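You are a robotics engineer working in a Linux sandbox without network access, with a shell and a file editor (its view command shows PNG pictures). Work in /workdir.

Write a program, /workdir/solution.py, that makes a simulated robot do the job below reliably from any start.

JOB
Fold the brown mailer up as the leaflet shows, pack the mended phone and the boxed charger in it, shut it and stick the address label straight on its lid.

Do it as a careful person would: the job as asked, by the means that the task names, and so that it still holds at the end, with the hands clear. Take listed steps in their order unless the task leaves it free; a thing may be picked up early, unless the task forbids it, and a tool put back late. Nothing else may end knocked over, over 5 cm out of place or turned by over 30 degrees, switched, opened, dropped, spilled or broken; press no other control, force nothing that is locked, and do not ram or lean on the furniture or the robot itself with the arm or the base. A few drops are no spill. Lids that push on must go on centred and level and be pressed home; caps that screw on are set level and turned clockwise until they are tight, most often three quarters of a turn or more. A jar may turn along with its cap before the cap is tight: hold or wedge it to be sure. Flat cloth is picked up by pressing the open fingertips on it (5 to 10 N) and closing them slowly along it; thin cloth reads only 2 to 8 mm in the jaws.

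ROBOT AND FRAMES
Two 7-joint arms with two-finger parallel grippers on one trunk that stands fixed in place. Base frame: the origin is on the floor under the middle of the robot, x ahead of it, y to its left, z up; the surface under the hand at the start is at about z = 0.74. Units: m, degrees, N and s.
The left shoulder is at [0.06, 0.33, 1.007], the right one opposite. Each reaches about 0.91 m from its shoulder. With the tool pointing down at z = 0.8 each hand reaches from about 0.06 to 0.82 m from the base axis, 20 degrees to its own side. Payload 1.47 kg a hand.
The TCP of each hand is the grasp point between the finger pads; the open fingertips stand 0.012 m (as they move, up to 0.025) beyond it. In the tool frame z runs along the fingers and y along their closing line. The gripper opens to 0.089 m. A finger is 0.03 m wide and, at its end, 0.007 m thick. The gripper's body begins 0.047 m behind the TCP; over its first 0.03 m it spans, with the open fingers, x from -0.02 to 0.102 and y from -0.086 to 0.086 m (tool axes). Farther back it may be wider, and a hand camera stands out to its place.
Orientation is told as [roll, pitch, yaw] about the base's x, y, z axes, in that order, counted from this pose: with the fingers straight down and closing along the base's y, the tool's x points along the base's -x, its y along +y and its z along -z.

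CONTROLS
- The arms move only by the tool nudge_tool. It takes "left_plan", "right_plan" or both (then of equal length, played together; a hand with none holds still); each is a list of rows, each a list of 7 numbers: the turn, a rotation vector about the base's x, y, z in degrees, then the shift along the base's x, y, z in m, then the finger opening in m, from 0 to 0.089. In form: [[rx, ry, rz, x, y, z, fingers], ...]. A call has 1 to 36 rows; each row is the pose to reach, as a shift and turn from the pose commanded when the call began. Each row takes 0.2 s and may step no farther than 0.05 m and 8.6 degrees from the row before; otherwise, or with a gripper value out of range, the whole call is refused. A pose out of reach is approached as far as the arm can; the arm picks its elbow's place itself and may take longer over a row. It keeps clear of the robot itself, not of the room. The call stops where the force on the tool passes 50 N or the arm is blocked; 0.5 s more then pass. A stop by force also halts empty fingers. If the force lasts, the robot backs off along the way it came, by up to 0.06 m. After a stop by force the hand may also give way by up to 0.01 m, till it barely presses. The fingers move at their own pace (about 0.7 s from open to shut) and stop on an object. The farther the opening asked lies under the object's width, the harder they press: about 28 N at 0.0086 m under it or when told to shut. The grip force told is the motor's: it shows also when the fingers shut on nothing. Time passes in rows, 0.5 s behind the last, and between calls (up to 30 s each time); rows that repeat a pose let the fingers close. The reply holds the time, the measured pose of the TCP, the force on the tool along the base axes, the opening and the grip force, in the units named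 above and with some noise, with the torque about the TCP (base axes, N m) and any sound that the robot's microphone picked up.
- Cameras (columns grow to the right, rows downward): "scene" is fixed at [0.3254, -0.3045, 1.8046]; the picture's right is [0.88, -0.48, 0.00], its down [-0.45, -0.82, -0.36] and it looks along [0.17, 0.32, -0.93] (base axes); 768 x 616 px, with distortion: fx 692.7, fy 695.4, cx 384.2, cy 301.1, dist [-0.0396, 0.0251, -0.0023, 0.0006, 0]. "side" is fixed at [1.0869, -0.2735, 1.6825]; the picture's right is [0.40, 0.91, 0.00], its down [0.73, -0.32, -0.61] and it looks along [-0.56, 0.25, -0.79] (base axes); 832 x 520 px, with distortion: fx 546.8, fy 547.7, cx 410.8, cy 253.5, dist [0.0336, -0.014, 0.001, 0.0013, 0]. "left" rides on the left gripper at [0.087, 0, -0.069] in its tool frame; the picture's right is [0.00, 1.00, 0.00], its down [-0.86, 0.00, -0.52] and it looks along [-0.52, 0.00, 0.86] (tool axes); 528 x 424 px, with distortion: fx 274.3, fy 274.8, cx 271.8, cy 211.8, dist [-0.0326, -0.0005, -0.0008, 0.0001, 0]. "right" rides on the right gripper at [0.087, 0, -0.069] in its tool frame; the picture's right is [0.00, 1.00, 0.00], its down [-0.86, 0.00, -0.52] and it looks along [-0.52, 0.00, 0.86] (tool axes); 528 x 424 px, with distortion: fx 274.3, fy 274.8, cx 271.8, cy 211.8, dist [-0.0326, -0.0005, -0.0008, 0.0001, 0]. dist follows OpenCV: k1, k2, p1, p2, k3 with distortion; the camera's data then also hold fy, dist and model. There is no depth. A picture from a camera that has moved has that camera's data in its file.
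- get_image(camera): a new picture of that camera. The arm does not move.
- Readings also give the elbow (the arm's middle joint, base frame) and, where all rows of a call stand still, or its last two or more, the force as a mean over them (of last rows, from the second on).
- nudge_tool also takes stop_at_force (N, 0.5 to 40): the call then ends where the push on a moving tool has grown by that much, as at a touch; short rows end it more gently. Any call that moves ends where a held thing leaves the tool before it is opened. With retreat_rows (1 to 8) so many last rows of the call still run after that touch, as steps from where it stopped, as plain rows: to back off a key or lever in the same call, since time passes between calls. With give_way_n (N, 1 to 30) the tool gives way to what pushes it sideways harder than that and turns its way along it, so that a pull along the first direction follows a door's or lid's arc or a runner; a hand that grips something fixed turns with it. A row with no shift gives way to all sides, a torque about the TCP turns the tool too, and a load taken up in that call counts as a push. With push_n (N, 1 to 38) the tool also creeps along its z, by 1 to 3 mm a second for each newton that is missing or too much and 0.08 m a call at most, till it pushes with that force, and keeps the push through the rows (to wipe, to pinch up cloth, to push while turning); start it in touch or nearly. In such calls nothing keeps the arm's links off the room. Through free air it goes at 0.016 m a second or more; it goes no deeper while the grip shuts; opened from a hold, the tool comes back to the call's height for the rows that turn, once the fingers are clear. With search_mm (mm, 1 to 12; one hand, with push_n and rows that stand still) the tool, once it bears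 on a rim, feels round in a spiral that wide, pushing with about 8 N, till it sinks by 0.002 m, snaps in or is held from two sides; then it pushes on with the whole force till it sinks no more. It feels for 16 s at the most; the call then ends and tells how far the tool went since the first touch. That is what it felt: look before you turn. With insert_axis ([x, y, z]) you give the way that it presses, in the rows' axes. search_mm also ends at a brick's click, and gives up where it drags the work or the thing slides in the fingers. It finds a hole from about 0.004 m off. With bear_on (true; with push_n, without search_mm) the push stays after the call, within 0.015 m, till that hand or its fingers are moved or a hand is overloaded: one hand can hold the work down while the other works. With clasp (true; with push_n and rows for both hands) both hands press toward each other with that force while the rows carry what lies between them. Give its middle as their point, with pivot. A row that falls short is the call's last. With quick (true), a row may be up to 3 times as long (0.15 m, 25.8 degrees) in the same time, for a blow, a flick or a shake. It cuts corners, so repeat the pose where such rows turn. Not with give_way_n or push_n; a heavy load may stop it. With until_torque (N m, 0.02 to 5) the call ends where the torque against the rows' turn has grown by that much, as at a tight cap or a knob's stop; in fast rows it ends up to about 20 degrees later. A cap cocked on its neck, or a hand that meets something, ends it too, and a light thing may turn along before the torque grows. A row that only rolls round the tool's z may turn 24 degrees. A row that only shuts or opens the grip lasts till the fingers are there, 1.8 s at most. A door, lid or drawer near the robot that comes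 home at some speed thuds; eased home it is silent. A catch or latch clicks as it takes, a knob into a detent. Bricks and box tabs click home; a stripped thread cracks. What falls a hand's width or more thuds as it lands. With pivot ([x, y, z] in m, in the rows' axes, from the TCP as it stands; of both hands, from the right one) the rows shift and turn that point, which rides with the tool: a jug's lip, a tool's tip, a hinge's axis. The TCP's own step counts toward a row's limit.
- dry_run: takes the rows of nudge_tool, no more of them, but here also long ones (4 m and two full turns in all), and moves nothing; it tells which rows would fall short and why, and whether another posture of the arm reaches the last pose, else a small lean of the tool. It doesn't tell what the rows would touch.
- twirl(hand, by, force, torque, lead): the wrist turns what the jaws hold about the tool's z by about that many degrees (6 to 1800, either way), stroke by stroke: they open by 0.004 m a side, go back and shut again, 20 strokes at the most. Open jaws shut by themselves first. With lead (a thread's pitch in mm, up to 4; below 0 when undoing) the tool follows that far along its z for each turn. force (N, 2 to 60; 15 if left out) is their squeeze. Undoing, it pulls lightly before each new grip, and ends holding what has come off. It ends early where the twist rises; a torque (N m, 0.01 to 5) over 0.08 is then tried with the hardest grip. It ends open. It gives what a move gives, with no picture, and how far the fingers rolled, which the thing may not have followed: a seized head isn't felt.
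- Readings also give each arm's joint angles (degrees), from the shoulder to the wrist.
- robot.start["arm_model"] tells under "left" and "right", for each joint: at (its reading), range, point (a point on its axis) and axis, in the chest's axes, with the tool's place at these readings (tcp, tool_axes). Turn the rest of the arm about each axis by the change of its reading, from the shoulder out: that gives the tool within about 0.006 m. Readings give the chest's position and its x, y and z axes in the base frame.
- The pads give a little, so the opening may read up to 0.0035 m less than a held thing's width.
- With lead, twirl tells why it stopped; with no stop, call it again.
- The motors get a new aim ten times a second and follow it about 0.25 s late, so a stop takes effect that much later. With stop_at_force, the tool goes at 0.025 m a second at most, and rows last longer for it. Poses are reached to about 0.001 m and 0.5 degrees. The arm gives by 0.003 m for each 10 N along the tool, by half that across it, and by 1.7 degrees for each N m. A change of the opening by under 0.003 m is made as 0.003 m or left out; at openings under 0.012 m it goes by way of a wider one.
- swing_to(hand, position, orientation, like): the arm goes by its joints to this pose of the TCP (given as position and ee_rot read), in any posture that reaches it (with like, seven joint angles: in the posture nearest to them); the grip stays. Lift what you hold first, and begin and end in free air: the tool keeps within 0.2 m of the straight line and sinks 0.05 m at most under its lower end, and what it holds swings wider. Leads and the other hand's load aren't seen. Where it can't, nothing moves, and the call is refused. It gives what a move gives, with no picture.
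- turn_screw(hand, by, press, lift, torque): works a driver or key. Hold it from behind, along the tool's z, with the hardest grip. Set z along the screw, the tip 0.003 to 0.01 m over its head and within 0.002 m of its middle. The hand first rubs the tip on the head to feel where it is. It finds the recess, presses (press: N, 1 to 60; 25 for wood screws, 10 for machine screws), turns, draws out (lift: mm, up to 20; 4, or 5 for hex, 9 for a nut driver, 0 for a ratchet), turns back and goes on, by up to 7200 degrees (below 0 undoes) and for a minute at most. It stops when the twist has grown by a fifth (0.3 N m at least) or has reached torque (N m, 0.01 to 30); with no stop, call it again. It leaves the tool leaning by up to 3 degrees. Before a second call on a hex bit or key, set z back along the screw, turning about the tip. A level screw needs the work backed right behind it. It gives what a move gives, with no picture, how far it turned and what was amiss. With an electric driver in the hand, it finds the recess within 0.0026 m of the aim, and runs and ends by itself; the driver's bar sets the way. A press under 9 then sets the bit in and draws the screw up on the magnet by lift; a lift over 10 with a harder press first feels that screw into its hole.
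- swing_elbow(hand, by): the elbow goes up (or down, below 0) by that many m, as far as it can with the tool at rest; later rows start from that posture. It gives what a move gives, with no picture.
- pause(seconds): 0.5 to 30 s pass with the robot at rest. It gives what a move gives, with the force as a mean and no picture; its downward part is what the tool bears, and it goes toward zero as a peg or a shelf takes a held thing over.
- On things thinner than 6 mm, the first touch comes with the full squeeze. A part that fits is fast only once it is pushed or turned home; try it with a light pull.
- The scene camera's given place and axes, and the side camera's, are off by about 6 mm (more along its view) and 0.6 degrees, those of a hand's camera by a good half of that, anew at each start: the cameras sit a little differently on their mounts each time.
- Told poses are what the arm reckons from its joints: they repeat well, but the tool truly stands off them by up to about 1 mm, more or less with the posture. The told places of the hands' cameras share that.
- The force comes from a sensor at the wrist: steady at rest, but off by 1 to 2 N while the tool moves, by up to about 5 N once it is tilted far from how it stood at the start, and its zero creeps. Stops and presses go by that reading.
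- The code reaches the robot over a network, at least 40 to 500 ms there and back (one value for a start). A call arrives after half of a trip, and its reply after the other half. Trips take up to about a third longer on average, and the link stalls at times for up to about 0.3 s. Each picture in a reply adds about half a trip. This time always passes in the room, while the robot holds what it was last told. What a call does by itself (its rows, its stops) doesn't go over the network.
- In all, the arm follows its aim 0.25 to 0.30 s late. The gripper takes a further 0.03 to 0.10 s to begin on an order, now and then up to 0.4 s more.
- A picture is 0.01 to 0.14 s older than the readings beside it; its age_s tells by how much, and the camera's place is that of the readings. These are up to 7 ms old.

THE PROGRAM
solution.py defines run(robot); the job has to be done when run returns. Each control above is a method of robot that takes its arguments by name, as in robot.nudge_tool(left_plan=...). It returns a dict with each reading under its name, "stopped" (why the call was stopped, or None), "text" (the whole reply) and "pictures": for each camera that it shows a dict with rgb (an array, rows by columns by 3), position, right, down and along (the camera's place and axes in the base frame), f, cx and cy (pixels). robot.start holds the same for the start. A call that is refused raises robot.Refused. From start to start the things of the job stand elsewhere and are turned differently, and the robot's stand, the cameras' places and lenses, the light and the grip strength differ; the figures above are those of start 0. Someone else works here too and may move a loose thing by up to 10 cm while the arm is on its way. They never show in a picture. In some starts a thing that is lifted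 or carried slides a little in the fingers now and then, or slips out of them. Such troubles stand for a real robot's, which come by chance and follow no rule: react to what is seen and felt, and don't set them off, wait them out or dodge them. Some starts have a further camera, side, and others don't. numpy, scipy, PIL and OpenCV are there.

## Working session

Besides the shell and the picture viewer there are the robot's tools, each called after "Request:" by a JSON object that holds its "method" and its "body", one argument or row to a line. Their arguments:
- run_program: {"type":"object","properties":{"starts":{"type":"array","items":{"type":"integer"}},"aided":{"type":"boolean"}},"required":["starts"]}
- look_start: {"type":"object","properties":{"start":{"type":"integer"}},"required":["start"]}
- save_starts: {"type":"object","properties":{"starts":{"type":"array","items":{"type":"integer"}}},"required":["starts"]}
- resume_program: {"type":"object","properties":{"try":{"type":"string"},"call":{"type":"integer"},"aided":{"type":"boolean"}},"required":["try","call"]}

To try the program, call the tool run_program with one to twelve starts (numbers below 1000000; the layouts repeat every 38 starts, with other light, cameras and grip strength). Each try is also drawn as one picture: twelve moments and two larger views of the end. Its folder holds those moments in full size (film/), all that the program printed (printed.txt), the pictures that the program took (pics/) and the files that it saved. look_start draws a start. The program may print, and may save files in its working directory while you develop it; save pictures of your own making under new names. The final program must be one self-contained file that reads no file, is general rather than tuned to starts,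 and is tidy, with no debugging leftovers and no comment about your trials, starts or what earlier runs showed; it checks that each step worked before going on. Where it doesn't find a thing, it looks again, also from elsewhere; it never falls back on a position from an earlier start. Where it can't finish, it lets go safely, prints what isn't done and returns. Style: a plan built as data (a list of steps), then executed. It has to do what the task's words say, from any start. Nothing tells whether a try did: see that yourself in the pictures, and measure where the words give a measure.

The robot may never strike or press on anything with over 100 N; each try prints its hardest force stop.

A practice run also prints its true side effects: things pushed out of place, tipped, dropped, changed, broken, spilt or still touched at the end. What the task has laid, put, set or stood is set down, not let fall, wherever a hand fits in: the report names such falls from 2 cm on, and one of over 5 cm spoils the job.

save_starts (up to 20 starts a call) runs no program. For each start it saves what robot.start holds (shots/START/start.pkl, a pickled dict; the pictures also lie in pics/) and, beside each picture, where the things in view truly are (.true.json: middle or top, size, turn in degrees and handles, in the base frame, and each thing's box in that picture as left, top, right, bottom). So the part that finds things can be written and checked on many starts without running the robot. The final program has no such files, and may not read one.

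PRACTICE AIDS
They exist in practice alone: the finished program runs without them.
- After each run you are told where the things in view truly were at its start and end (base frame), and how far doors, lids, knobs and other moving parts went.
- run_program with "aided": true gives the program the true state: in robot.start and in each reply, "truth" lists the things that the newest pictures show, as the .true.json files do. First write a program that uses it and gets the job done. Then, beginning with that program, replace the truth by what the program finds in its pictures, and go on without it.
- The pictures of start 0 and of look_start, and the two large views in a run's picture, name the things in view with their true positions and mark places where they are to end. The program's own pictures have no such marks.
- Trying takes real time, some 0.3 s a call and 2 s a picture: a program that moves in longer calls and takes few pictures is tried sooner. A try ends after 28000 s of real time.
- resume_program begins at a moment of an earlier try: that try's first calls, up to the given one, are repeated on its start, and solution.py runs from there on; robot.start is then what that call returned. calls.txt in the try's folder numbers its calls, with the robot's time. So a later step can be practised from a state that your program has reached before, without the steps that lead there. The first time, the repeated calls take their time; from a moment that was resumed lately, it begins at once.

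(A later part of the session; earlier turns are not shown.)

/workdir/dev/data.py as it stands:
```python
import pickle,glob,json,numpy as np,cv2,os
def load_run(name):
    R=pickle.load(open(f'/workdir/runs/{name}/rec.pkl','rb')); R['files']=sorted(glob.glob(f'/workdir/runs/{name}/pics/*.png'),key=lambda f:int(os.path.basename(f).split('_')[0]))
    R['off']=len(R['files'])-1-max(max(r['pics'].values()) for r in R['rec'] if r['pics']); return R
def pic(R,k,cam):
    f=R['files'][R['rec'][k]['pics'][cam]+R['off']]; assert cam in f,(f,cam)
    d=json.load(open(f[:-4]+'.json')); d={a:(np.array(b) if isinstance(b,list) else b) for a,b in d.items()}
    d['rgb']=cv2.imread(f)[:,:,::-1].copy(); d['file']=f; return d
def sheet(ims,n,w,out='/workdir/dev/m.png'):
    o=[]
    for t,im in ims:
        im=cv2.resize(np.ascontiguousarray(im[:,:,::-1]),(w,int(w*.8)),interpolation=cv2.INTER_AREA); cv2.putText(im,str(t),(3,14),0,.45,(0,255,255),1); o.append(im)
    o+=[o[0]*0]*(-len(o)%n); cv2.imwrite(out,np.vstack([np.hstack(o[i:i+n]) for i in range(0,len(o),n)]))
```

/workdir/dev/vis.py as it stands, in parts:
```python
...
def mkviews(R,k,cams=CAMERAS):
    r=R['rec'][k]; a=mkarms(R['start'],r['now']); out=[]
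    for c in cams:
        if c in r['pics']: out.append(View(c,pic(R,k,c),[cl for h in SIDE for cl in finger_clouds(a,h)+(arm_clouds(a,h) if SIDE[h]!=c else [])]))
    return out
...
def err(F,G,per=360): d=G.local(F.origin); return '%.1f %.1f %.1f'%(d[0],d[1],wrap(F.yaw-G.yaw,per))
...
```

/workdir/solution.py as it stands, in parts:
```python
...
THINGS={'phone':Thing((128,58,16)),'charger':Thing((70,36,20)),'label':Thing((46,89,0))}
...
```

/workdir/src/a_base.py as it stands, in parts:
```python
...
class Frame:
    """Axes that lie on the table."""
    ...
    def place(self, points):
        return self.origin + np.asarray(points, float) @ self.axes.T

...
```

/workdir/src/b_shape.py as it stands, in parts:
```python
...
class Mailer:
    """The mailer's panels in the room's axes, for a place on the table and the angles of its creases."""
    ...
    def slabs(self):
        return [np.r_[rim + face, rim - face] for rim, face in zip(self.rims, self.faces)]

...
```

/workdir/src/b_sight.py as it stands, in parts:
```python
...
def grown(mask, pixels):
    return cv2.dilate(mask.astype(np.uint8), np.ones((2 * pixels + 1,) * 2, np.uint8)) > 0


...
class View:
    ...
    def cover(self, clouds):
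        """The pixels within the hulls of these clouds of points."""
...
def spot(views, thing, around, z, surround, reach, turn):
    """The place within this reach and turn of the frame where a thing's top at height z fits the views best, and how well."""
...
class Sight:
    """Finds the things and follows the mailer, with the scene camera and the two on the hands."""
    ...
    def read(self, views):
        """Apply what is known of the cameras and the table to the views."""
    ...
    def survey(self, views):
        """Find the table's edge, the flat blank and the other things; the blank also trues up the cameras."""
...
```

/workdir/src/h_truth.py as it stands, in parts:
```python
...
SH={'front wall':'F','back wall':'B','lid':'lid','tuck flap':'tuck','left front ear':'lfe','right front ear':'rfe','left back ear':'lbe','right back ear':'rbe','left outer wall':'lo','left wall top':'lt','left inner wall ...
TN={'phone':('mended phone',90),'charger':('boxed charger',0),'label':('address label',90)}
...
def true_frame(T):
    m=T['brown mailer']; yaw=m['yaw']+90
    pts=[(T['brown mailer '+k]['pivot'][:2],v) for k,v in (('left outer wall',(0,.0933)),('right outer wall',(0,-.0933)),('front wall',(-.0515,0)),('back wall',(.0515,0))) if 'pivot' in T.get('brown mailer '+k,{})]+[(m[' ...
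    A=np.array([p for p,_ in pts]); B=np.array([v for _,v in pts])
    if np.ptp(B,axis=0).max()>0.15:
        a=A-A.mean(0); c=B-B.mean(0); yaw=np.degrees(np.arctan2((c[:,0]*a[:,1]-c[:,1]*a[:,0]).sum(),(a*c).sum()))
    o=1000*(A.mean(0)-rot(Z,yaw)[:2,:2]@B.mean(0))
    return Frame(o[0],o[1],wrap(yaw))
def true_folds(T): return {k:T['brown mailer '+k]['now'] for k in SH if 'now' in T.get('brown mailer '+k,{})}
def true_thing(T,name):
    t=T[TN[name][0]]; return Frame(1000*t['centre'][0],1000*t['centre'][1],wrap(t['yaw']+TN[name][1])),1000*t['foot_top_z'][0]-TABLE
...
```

```bash
cd /workdir; cat > dev/t_like.py <<'EOF'
exec(open('/workdir/dev/vis.py').read())
def wrongs(views, frame, before, after, shares=(1,.75,.55,.4,0)):
    out=[]
    for sh in shares:
        folds={n: before[n]+sh*(after[n]-before[n]) for n in CREASES}; w=[]
        for view in views:
            pixel = np.linalg.norm(frame.place(50 * Z) - view.eye) / view.f
            mask, margin = view.cover(Mailer(frame, folds).slabs()), 1 + round(2.5 / pixel)
            w.append(pixel ** 2 * np.sum(view.plain & ((view.card > 0.7) & ~grown(mask, margin) | (view.card < 0.3) & ~grown(~mask, margin))))
        out.append(sum(w))
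    return (np.array(out)-out[0]).round().astype(int)[1:],int(out[0])
for run,upto in (('084_start50',36),('084_start54',40),('084_start49',40),('084_start60',40),('083_start0',40),('083_start1',40)):
    R=load_run(run); S=Sight(None,None)
    S.survey([v for k in range(5) if R['rec'][k]['kind']=='survey' or k==4 for v in mkviews(R,k)]); exp=dict.fromkeys(CREASES,0); TF=dict(exp); last=None
    for k,r in enumerate(R['rec'][:upto]):
        if r['kind']!='track' or 'brown mailer' not in r['truth']: continue
        TF.update(true_folds(r['truth'])); folds=dict(r['folds'])
        if folds:
            if folds.get('back wall')==76: folds={'back wall':78,'left back ear':-10,'right back ear':-10}
            if 'right front ear' in folds or 'left front ear' in folds and len(folds)==1: folds['front wall']=71
            if any('back ear' in n for n in folds) and len(folds)==1: folds['back wall']=71
            hoped={**exp,**folds}; n=list(folds)[0]
            V=S.read(mkviews(R,k)); f=fit(V,true_frame(r['truth']),hoped,S.errors)
            V0=S.read(mkviews(R,last)); f0=fit(V0,true_frame(R['rec'][last]['truth']),hoped,S.errors)
            print(run[-7:],k,SH[n],'true %.0f fit %.0f'%(TF[n],f.folds[n]),'done',*wrongs(V,f.frame,exp,hoped),' undone',*wrongs(V0,f0.frame,exp,hoped))
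            exp=hoped
        last=k
EOF
python3 dev/t_like.py
```

```text
start50 12 B true 36 fit 35 done [1691 3010 3641 4304] 108  undone [-53600 -61928 -63007 -67253] 67604
start50 14 B true 81 fit 82 done [13580 24851 34324 51713] 3848  undone [-12392 -23111 -32149 -48275] 48441
start50 17 F true 78 fit 79 done [8256 8369 8360 8337] 249  undone [-2667 -7782 -7833 -7979] 8048
start50 24 rfe true 90 fit 85 done [0 0 0 0] 906  undone [0 0 0 0] 949
start50 25 rbe true 79 fit 79 done [-187 -111 1092 7747] 238  undone [-1693 -2646 -3275 -4113] 5056
start50 26 ro true 0 fit 40 done [ 675 1319 1694 2456] 195  undone [-119 -149 -149 -149] 266
start50 29 lfe true 87 fit 85 done [0 0 0 0] 205  undone [0 0 0 0] 155
start50 30 lbe true 78 fit 79 done [  19   81  577 2769] 46  undone [  -10  -483 -1144 -2562] 2751
start50 31 lo true 0 fit 39 done [ 562 1156 1513 2207] 40  undone [-186 -268 -268 -268] 353
start50 33 F true 93 fit 90 done [ 3923  7921 11003 18710] 1415  undone [ -5505 -10500 -14605 -22654] 22845
start50 35 F true 93 fit 90 done [0 0 0 0] 5485  undone [0 0 0 0] 7321
start54 15 B true 35 fit 34 done [ 215  635 1075 2396] 146  undone [-36458 -72521 -73620 -77715] 78331
start54 17 B true 80 fit 81 done [13008 24075 32723 46708] 1903  undone [ -8738 -15455 -21686 -35940] 36098
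start54 20 F true 75 fit 76 done [8248 9901 9926 9934] 105  undone [-4759 -8898 -8947 -9153] 9278
start54 26 rfe true 85 fit 85 done [0 0 0 0] 127  undone [0 0 0 0] 81
start54 27 rbe true 78 fit 78 done [ -21  100  586 4994] 120  undone [-1486 -2447 -3080 -4795] 4929
start54 28 ro true 0 fit 39 done [ 869 1747 2293 3400] 112  undone [-121 -137 -137 -137] 205
start54 34 lfe true 85 fit 85 done [0 0 0 0] 107  undone [0 0 0 0] 131
start54 35 lbe true 76 fit 79 done [  33  158  661 2642] 789  undone [ -60 -189 -282 -501] 609
start54 36 lo true 0 fit 39 done [ 57 243 334 666] 612  undone [-111 -147 -144 -213] 1371
start54 38 F true 93 fit 90 done [ 3440  7784 11053 19166] 1655  undone [ -4866  -8421 -10893 -16708] 17133
start49 16 B true 35 fit 34 done [1005 2137 2467 2144] 1239  undone [-66141 -72245 -73081 -76444] 78504
start49 18 B true 80 fit 81 done [13646 24382 33348 49424] 3221  undone [ -9762 -15862 -20923 -34577] 36184
start49 21 F true 76 fit 76 done [7797 8054 8023 7943] 1286  undone [-3274 -5852 -5880 -6107] 7336
start49 27 rfe true 86 fit 85 done [0 0 0 0] 2355  undone [0 0 0 0] 3317
start49 28 rbe true 78 fit 78 done [   3  466 1552 6136] 1890  undone [-1748 -3164 -3783 -5069] 7468
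start49 29 ro true 0 fit 39 done [ 384  750  952 1523] 2472  undone [-231 -341 -342 -341] 2233
start49 35 lfe true 85 fit 85 done [0 0 0 0] 2124  undone [0 0 0 0] 2193
start49 36 lbe true 80 fit 79 done [  10   73  555 2801] 2688  undone [  -45  -579 -1254 -2663] 4787
start49 37 lo true 0 fit 38 done [259 527 641 552] 2643  undone [-165 -237 -239 -239] 3070
start49 39 F true 93 fit 90 done [ 4646  8724 11721 18977] 3143  undone [ -4845  -8947 -12201 -19198] 22012
start60 18 B true 35 fit 34 done [ 3359  6810  8801 12257] 139  undone [-45147 -72674 -75154 -78827] 78911
start60 20 B true 81 fit 77 done [11453 24330 35381 56354] 477  undone [ -5905 -11173 -15904 -30280] 30349
start60 23 F true 75 fit 75 done [3553 3801 3792 3776] 215  undone [-1502 -5624 -5649 -5864] 5967
start60 29 rfe true 81 fit 85 done [0 0 0 0] 156  undone [0 0 0 0] 70
start60 30 rbe true 78 fit 78 done [ 281  938 1178 3142] 76  undone [ -452  -797 -1450 -3584] 3762
start60 31 ro true 0 fit 39 done [ 677 1537 2202 3814] 117  undone [ -741 -1135 -1321 -1455] 1530
start60 37 lfe true 80 fit 85 done [0 0 0 0] 110  undone [0 0 0 0] 139
start60 38 lbe true 78 fit 78 done [   0    0  281 1996] 1914  undone [   -6  -489 -1194 -3106] 3215
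start60 39 lo true 0 fit 37 done [ 115  580  982 2364] 951  undone [-295 -502 -583 -602] 2980
_start1 14 B true 34 fit 33 done [ 470 1477 2209 3674] 268  undone [-26380 -69409 -70972 -75336] 76091
_start1 16 B true 81 fit 81 done [13075 23716 32850 49363] 1905  undone [ -5942  -8924 -12847 -24610] 25265
_start1 19 F true 76 fit 79 done [7426 8058 8054 7812] 1325  undone [ -6148 -10811 -10878 -11081] 11384
_start1 26 lfe true 84 fit 85 done [0 0 0 0] 801  undone [0 0 0 0] 3596
_start1 33 lbe true 78 fit 79 done [  31  631 1981 8580] 107  undone [-1071 -1458 -2048 -3121] 4039
_start1 34 lo true 0 fit 36 done [  24  303  541 1560] 76  undone [-198 -233 -222 -234] 340
```

```bash
cd /workdir; sed -n '/pack the phone/,$p' runs/084_start50/log.txt | cut -c1-260 | head -70
```

```text
== pack the phone
 67   776s find [pack/find] 543.3 -25.3 -0.3 t0 lfe=90 lbe=89 rbe=84 lo=90 lt=79 li=100 ro=45 rt=44 ri=65 lw=94 rw=94  | l -20 229 170 F0.2 -0.7 1.1 o88.9 | r 21 -199 220 F-0.8 -0.5 -0.5 o30.1
     {'name': 'mended phone', 'centre': [0.789, -0.461, 0.754], 'yaw': -146.0, 'tilt': 0, 'foot_top_z': [0.746, 0.762]}
 68   783s find [pack/find] 543.5 -25.3 0.0 t0 F=90 B=88 lid=-47 tuck=57 lfe=90 lbe=89 lo=90 lt=79 li=100 lw=94  | l -20 230 170 F0.3 -0.5 1.0 o88.9 | r 245 -434 55 F-0.7 -0.1 -0.7 o84.3
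     {'name': 'mended phone', 'centre': [0.789, -0.461, 0.754], 'yaw': -146.0, 'tilt': 0, 'foot_top_z': [0.746, 0.762]}
 69   797s track [pack] 540.6 -13.3 -4.0 t0 F=90 B=88 lid=-46 tuck=57 rfe=88 lbe=89 rbe=85 lo=90 lt=79 li=100 ri=65 lw=94 rw=94  | l -20 230 170 F0.1 -0.4 1.0 o88.9 | r -0 0 84 F-0.8 -0.4 -1.8 o58.1
   note[pack/set_down/go/move]: ["stopped in row 5 (right hand): the force on the tool changed by as much as was asked; the commanded pose now lies on the row's line, as far along as the tool got"]
 70   810s track [] 541.0 -13.0 -3.7 t0 lfe=89 rfe=88 lbe=89 rbe=84 lo=90 lt=79 li=100 ro=49 rt=44 ri=65 lw=94 rw=94  | l -31 215 170 F0.0 -0.5 1.0 o88.9 | r -25 -200 161 F-0.8 -0.5 -0.6 o65.5
== pack the charger
 71   813s find [pack/find] 541.0 -13.0 -3.7 t0 lfe=89 rfe=88 rbe=84 lo=90 lt=79 li=100 ro=49 rt=44 ri=65 lw=94 rw=94  | l -20 230 170 F0.2 -0.5 0.7 o88.9 | r -26 -200 161 F-0.5 -0.4 -0.6 o65.5
     {'name': 'boxed charger', 'centre': [0.723, -0.364, 0.756], 'yaw': -146.0, 'tilt': 0, 'foot_top_z': [0.746, 0.766]}
 72   820s find [pack/find] 540.6 -12.8 -4.0 t0 F=89 B=87 lid=-46 tuck=57 lfe=89 lbe=89 lo=90 lt=79 li=100 rt=44 lw=94 rw=94  | l -20 230 170 F0.1 -0.8 1.0 o88.9 | r 204 -339 55 F-0.7 -0.7 -0.5 o62.3
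     {'name': 'boxed charger', 'centre': [0.723, -0.364, 0.756], 'yaw': -146.0, 'tilt': 0, 'foot_top_z': [0.746, 0.766]}
 73   833s track [pack] 540.6 -12.8 -4.0 t0 F=89 B=87 lid=-46 rfe=88 lbe=89 rbe=84 lo=90 lt=79 li=100 ri=65 lw=94 rw=94  | l -20 230 170 F0.2 -0.6 1.2 o88.9 | r -0 -0 80 F-0.4 -0.1 -0.9 o36.0
   note[pack/set_down/go/move]: ["stopped in row 5 (right hand): the force on the tool changed by as much as was asked; the commanded pose now lies on the row's line, as far along as the tool got"]
 74   846s track [] 541.0 -13.0 -3.7 t0 lid=-46 rfe=88 lbe=89 rbe=84 lo=90 lt=79 li=100 ro=49 rt=44 ri=65 lw=94 rw=94  | l -21 230 170 F0.0 -0.5 1.1 o88.9 | r -25 -200 156 F-0.4 -0.5 -0.5 o44.1
== shut the lid
 75   854s track [shut_lid] 541.0 -13.0 -3.7 t0 lid=-46 lfe=89 rfe=88 rbe=84 lo=90 lt=79 li=100 ro=49 rt=44 ri=65 lw=94 rw=94  | l -20 230 170 F0.1 -0.5 1.1 o88.9 | r -25 -200 170 F-0.3 -0.6 -0.4 o44.1
 76   885s track [] 486.0 -18.0 -3.7 t0 lid=-3 tuck=74 rfe=90 lbe=90 rbe=86 lo=90 lt=78 li=101 ro=50 rt=47 ri=71 lw=94 rw=72  | l 85 170 136 F0.2 1.3 0.9 o0.0 | r 0 -171 171 F-0.5 -0.3 -0.5 o70.3
   AMISS not folded far enough: lid, tuck flap
== shut the lid
 77   889s track [shut_lid] 486.0 -18.0 -3.7 t0 lid=-3 tuck=74 rfe=90 lbe=90 rbe=86 lo=90 lt=78 li=101 ro=50 rt=47 ri=71 lw=94 rw=72  | l 140 178 135 F0.2 1.4 1.0 o0.0 | r -26 -200 170 F-0.6 -0.6 -0.6 o43.7
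   note[shut_lid/move]: ['heard: thud, thud, thud']
 78   920s track [] 353.0 -106.0 -9.0 t0   | l 85 170 135 F0.3 1.5 1.2 o0.0 | r 0 -170 171 F-0.4 -0.3 -0.9 o70.7
== stick the label on
 79   925s find [stick_label/find] 353.0 -106.0 -9.0 t0   | l 20 200 190 F-0.2 -0.2 1.0 o0.0 | r 133 -61 171 F-0.4 -0.3 -0.6 o70.7
     {'name': 'address label', 'centre': [0.74, 0.292, 0.815], 'yaw': -113.0, 'tilt': 0, 'foot_top_z': [0.815, 0.816]}
 80   925s note style 0 40 [ -1.  17.   0. 116.  92.  18. -18.] [ 85.  23.   0. 118. 109. -52.  39.] [stick_label/_note] 353.0 -106.0 -9.0 t0   | l 20 200 190 F-0.2 -0.2 1.0 o0.0 | r 133 -61 171 F-0.4 -0.3 -0.6 o70.7
 81   932s find [stick_label/find] 353.0 -106.0 -9.0 t0   | l 281 482 160 F0.1 0.8 1.9 o0.0 | r 54 -190 173 F0.1 -0.8 -0.4 o0.0
     {'name': 'address label', 'centre': [0.74, 0.292, 0.815], 'yaw': -113.0, 'tilt': 0, 'foot_top_z': [0.815, 0.816]}
 82   946s find [stick_label/find] 353.0 -106.0 -9.0 t0   | l 281 482 160 F0.2 0.5 1.9 o0.3 | r 54 -190 173 F-0.1 -0.8 -0.4 o0.0
     {'name': 'address label', 'centre': [0.711, 0.305, 0.889], 'yaw': -113.0, 'tilt': 41, 'foot_top_z': [0.873, 0.904]}
   REFUSED swing_to it found no way there; nothing moved
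   AMISS it found no way there; nothing moved
== stick the label on
 83   959s find [stick_label/find] 353.0 -106.0 -9.0 t0   | l 20 199 190 F0.2 -0.4 0.9 o0.3 | r 74 -190 227 F-0.3 -0.8 -0.6 o14.0
     {'name': 'address label', 'centre': [0.386, 0.091, 0.913], 'yaw': 171.0, 'tilt': 91, 'foot_top_z': [0.888, 0.938]}
 84   959s note style 0 40 [  3.  -5.   0. 141.  56.  66. -41.] [ 85.  23.   0. 118. 109. -52.  39.] [stick_label/_note] 353.0 -106.0 -9.0 t0   | l 20 199 190 F0.2 -0.4 0.9 o0.3 | r 74 -190 227 F-0.3 -0.8 -0.6 o14.0
 85   966s find [stick_label/find] 353.0 -106.0 -9.0 t0   | l 20 245 160 F0.3 1.1 1.1 o0.3 | r 53 -190 172 F-0.2 -0.6 -0.2 o0.0
     {'name': 'address label', 'centre': [0.39, 0.123, 0.888], 'yaw': 168.0, 'tilt': 41, 'foot_top_z': [0.872, 0.905]}
 86   979s find [stick_label/find] 353.0 -106.0 -9.0 t0   | l 20 245 160 F0.2 1.1 1.0 o0.0 | r 53 -190 172 F-0.1 -0.6 -0.2 o0.0
     {'name': 'address label', 'centre': [0.432, 0.19, 0.0], 'yaw': 90.0, 'tilt': 0, 'foot_top_z': [0.0, 0.001]}
 87   985s track [stick_label] 353.0 -106.0 -9.0 t0   | l -11 17 160 F0.2 0.0 1.9 o0.0 | r 53 -190 172 F0.0 -0.6 -0.3 o0.0
 88   990s note near [stick_label/_note] 353.0 -106.0 -9.0 t0   | l -4 18 92 F0.1 0.1 1.8 o0.0 | r 53 -190 172 F0.1 -0.6 -0.3 o0.0
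 89   998s note pressed [stick_label/_note] 353.0 -106.0 -9.0 t0   | l -11 18 69 F0.0 0.0 1.9 o0.0 | r 11 -22 60 F0.2 -0.8 0.0 o0.0
 90  1005s note withdrawn [stick_label/_note] 353.0 -106.0 -9.0 t0   | l -35 18 171 F0.1 0.0 1.9 o14.0 | r 11 -22 60 F0.3 -0.8 -0.1 o0.0
 91  1013s track [stick_label] 353.0 -106.0 -9.0 t0   | l 32 200 200 F-0.1 -0.7 1.0 o14.0 | r 32 -200 200 F-0.3 -0.2 -0.9 o0.0
 92  1048s track [] 353.0 -106.0 -9.0 t0   | l 32 200 200 F-0.1 -0.6 1.0 o14.0 | r -0 -170 170 F-0.5 -0.1 -0.8 o0.0
real 3003.3536348342896
```

```bash
cd /workdir; cat > dev/t_f.py <<'EOF'
exec(open('/workdir/dev/vis.py').read())
R=load_run('084_start50')
ims=[]
for k,c in ((68,'right'),(70,'scene'),(70,'right'),(72,'right'),(73,'right'),(74,'scene'),(74,'right'),(80,'left'),(81,'left')):
    if c in R['rec'][k]['pics']: ims.append((f'{k} {c}',pic(R,k,c)['rgb']))
sheet(ims,3,528)
EOF
python3 dev/t_f.py
```

```text
(no output)
```

View /workdir/dev/m.png

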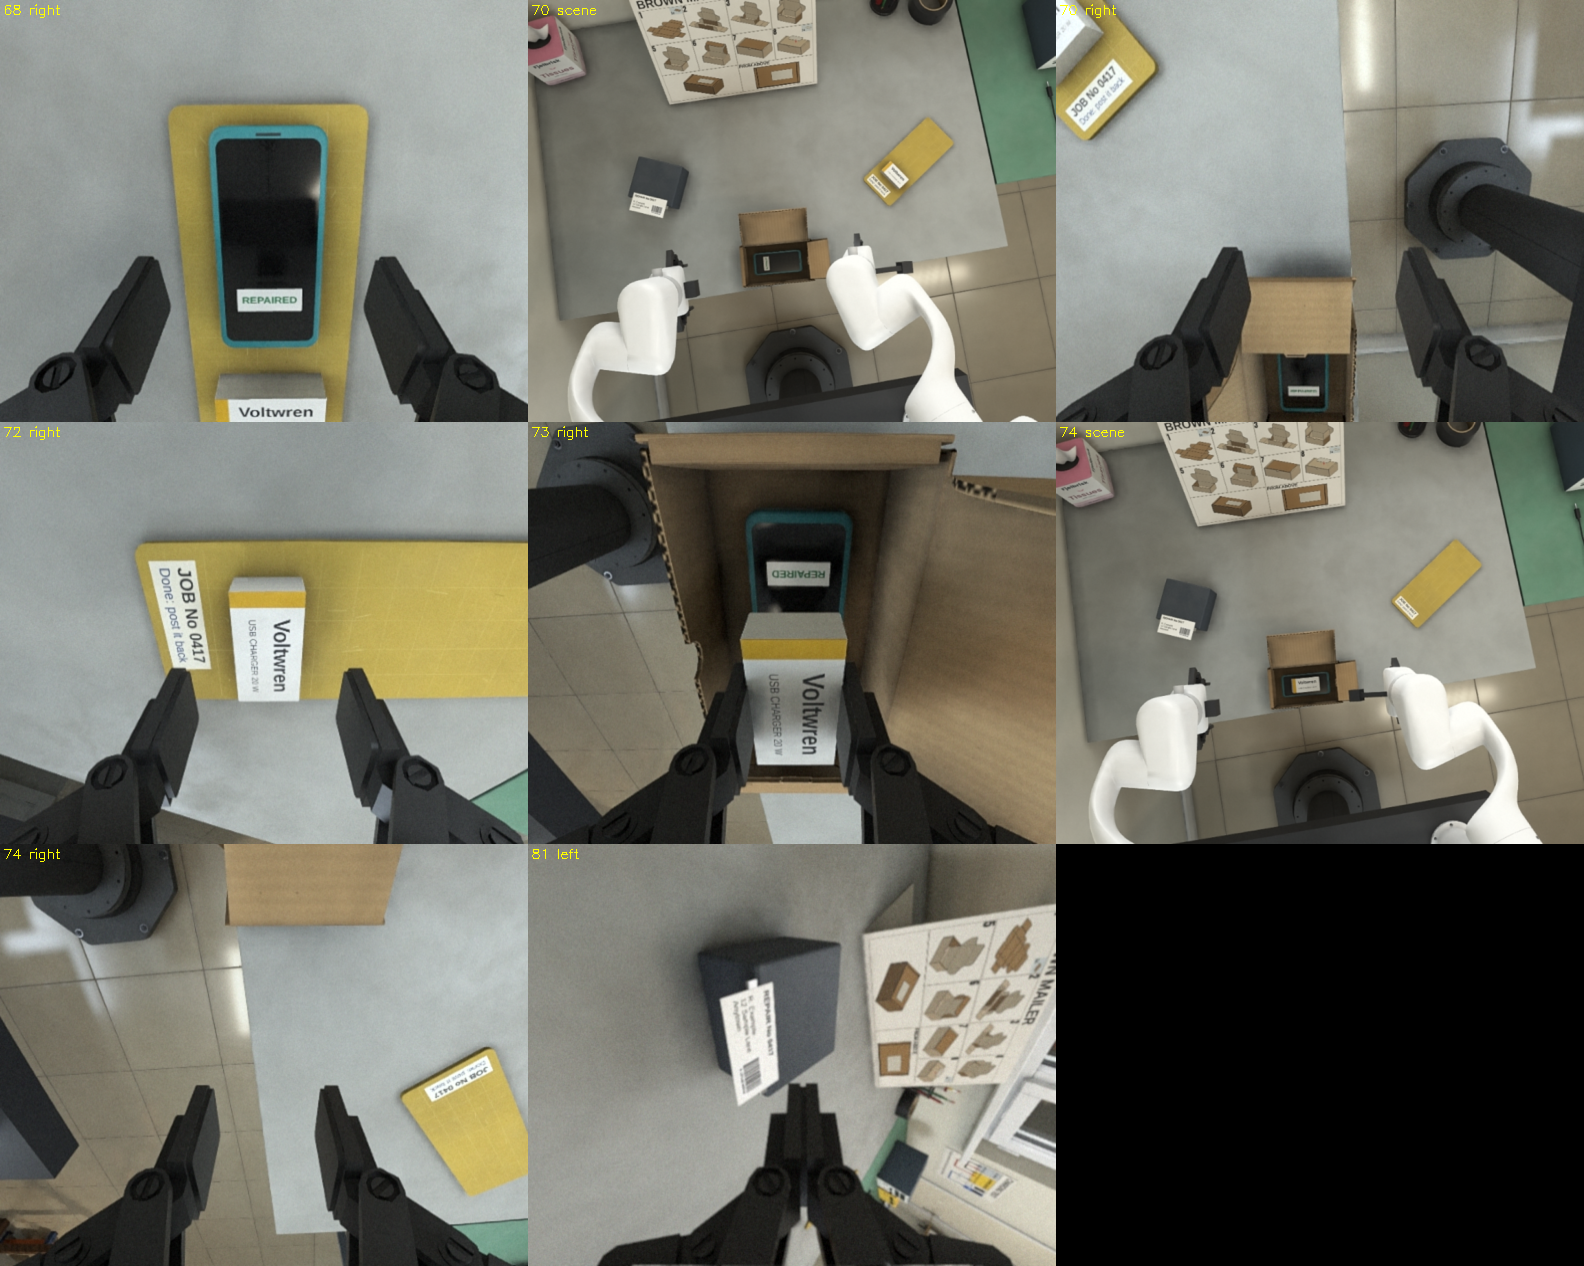

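```bash
cd /workdir; cat > dev/t_f.py <<'EOF'
exec(open('/workdir/dev/vis.py').read())
R=load_run('084_start50'); S=Sight(None,None)
S.survey([v for k in range(5) if R['rec'][k]['kind']=='survey' or k==4 for v in mkviews(R,k)])
T={}
for k,r in enumerate(R['rec'][:84]):
    T.update(r['truth']); r['T']=dict(T)
def test(k,name,around,z,sur,reach,turn,cams=CAMERAS):
    V=S.read(mkviews(R,k,cams)); t=time.time(); f,s=spot(V,THINGS[name],around,z,sur,reach,turn)
    print(k,name,cams,'score %.2f'%s,err(f,true_thing(R['rec'][k]['T'],name)[0],180) if name in TN else '','%.1fs'%(time.time()-t))
B=true_frame(R['rec'][70]['T']); Bv=Frame(B.x,B.y,B.yaw+90)
for sur in ((.6,.45,.3),(.4,.3,.2),BROWN,(1.03,.93,.67)):
    print(sur)
    for cams in (('scene',),('scene','right')):
        test(70,'phone',Bv,19,sur,30,180,cams); test(74,'charger',Bv,39,sur,50,180,cams)
    test(67,'phone',Bv,19,sur,30,180,('scene',)); test(70,'charger',Bv,39,sur,50,180,('scene',))
sur=(1.03,.93,.67)
for k in (71,72,74):
    test(k,'charger',S.places['board'],26,sur,125,180,('scene','right'))
    st=Frame(*S.places['board'].place((-9,-111,0))[:2],S.places['board'].yaw)
    test(k,'charger',st,26,sur,14,180,('scene','right'))
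test(71,'phone',S.places['board'],22,sur,280,180,('scene','right'))
L=true_thing(R['rec'][79]['T'],'label')[0]
for k in (79,81,82): test(k,'label',L,75,(.6,.6,.6),12,8,('scene','left')); test(k,'feeder',S.places['feeder'],75,BARE,125,30,('scene','left'))
EOF
python3 dev/t_f.py
```

```text
(0.6, 0.45, 0.3)
70 phone ('scene',) score 0.45 0.5 0.6 0.2 0.1s
74 charger ('scene',) score 0.73 -0.5 0.6 0.2 0.1s
70 phone ('scene', 'right') score 0.38 -0.2 0.6 -0.3 0.2s
74 charger ('scene', 'right') score 0.73 -0.5 0.6 0.2 0.2s
67 phone ('scene',) score 0.16 -498.5 -5.5 59.7 0.1s
70 charger ('scene',) score 0.25 -56.8 -413.1 -37.8 0.1s
(0.4, 0.3, 0.2)
70 phone ('scene',) score 0.49 0.5 -0.1 -0.3 0.1s
74 charger ('scene',) score 0.72 -0.5 0.6 0.2 0.1s
70 phone ('scene', 'right') score 0.40 -0.2 0.6 -0.3 0.2s
74 charger ('scene', 'right') score 0.72 -0.5 0.6 0.2 0.2s
67 phone ('scene',) score 0.17 -498.5 -5.5 59.7 0.1s
70 charger ('scene',) score 0.23 -56.8 -413.1 -37.8 0.1s
(1.15, 0.93, 0.68)
70 phone ('scene',) score 0.26 -0.2 0.6 0.2 0.1s
74 charger ('scene',) score 0.63 -0.5 0.5 0.2 0.1s
70 phone ('scene', 'right') score 0.28 0.5 -34.1 88.7 0.2s
74 charger ('scene', 'right') score 0.63 -0.5 0.5 0.2 0.2s
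67 phone ('scene',) score 0.18 -507.6 77.5 -34.3 0.1s
70 charger ('scene',) score 0.29 -57.4 -412.7 -38.3 0.1s
(1.03, 0.93, 0.67)
70 phone ('scene',) score 0.28 -0.2 0.6 0.2 0.1s
74 charger ('scene',) score 0.68 -0.5 0.5 0.2 0.1s
70 phone ('scene', 'right') score 0.29 0.5 -34.8 88.7 0.2s
74 charger ('scene', 'right') score 0.68 -0.5 0.5 0.2 0.2s
67 phone ('scene',) score 0.18 -519.9 86.9 -36.3 0.1s
70 charger ('scene',) score 0.30 -56.8 -413.1 -38.3 0.1s
71 charger ('scene', 'right') score 0.74 -0.6 -1.3 -0.2 0.3s
71 charger ('scene', 'right') score 0.45 6.7 -56.8 4.8 0.1s
72 charger ('scene', 'right') score 0.81 -0.7 0.2 -0.2 0.3s
72 charger ('scene', 'right') score 0.35 -9.0 -59.1 88.3 0.1s
74 charger ('scene', 'right') score 0.41 286.4 165.3 -43.2 0.3s
74 charger ('scene', 'right') score 0.40 286.3 165.9 -37.2 0.1s
71 phone ('scene', 'right') score 0.22 485.2 634.1 -52.2 0.5s
79 label ('scene', 'left') score 0.72 1.5 -0.0 0.4 0.1s
79 feeder ('scene', 'left') score 0.75  0.2s
81 label ('scene', 'left') score 0.79 0.7 0.7 0.4 0.1s
81 feeder ('scene', 'left') score 0.76  0.2s
82 label ('scene', 'left') score 0.14 49.0 12.9 9.4 0.1s
82 feeder ('scene', 'left') score 0.48  0.2s
```

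```bash
cd /workdir; head -12 runs/084_start50/calls.txt | cut -c1-160; grep -c . runs/084_start50/calls.txt; sed -n 262,268p runs/084_start54/calls.txt | cut -c1-160; head -8 runs/084_start50/log.txt | cut -c1-200; ls runs/084_start50; cat dev/kin.py | head -50; df -h /workdir | tail -1
```

```text
1 4.2 s swing_to
2 8.8 s swing_to
3 9.2 s get_image
4 9.8 s get_image
5 10.4 s get_image
6 11.0 s get_image
7 14.8 s nudge_tool
8 15.2 s get_image
9 15.8 s get_image
10 19.6 s nudge_tool
11 20.0 s get_image
12 20.6 s get_image
617
262 318.0 s get_image
263 318.1 s get_image
264 318.3 s get_image
265 318.4 s get_image
266 319.4 s nudge_tool
267 320.2 s nudge_tool
268 323.0 s nudge_tool
== find the things
  0     9s survey [survey/survey] 586.1 -29.0 4.3 t0   | l -137 270 230 F0.2 0.0 -0.1 o88.9 | r -170 -189 230 F0.0 -0.1 -0.2 o88.9
  1    15s survey [survey/survey] 586.0 -29.0 4.3 t0   | l 36 171 220 F0.1 0.2 -0.1 o88.9 | r 11 -167 220 F0.0 -0.2 0.1 o88.9
  2    20s survey [survey/survey] 586.0 -29.0 4.3 t0   | l 34 132 190 F0.1 0.2 -0.1 o88.9 | r 14 -128 190 F0.0 -0.1 0.0 o88.9
  3    25s survey [survey/survey] 586.1 -29.0 4.3 t0   | l 1 154 190 F-0.1 0.0 -0.1 o88.9 | r -20 -146 190 F0.2 0.0 0.0 o88.9
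  4    30s track [] 586.0 -29.0 4.3 t0   | l 37 171 190 F-0.2 0.2 -0.1 o88.9 | r 11 -168 190 F0.1 0.0 0.0 o88.9
== crease the back wall
  5    38s track [crease_back_wall/drag_blank] 586.1 -29.0 4.3 t0   | l 2 160 190 F0.2 0.0 0.0 o88.9 | r -22 -159 190 F0.1 -0.1 0.0 o88.9
calls.txt
film
film.png
log.txt
pics
printed.txt
rec.pkl
solution.py
import sys; sys.path.insert(0,'/workdir/dev')
from lib import *
from scipy.spatial.transform import Rotation as Rot
AM=start(5)['arm_model']
def fk(h,q):
    m=AM[h]; R=np.eye(3); t=np.zeros(3); ax=[];pt=[]
    for i in range(7):
        a=np.array(m['axis'][i]); a/=np.linalg.norm(a); p=np.array(m['point'][i])
        ax.append(R@a); pt.append(R@p+t)
        Ri=Rot.from_rotvec(a*np.radians(q[i]-m['at'][i])).as_matrix(); t=R@(p-Ri@p)+t; R=R@Ri
    o=np.array([0,0,1.007])
    return R@np.array(m['tcp'])+t+o,R@np.array(m['tool_axes']).T,np.array(ax),np.array(pt)+o
RANGE=np.array(AM['left']['range'])
def ik(h,p,R,q,it=60):
    q=np.array(q,float)
    for _ in range(it):
        pp,RR,ax,pt=fk(h,q); e=np.r_[p-pp,0.2*Rot.from_matrix(R@RR.T).as_rotvec()]
        if np.abs(e).max()<2e-4: break
        J=np.vstack([np.cross(ax,pp-pt).T,0.2*ax.T])
        w=np.clip((RANGE[:,1]-q)*(q-RANGE[:,0])/1500,0.02,1); Jw=J*w
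        d=w*(Jw.T@np.linalg.solve(Jw@Jw.T+1e-4*np.eye(6),e)); d*=min(1,0.3/np.abs(d).max())
        q=np.clip(q+np.degrees(d),RANGE[:,0],RANGE[:,1])
    return q,np.linalg.norm(e)
def best(h,p,R,n=6):
    sg=1 if h=='left' else -1; out=[]
    az=np.degrees(np.arctan2(p[1]-0.33*sg,p[0]-0.06))*(-sg)
    for j7 in(0,-120,120):
        q,e=ik(h,p,R,[az,20,0,70,0,50,j7]); out.append((round(e,3),np.abs(q[[2,4,6]]).max(),q))
    out.sort(key=lambda x:x[:2]); return out[0][2],out[0][0]
/dev/vda        252G  3.4G   78G   5% /
```

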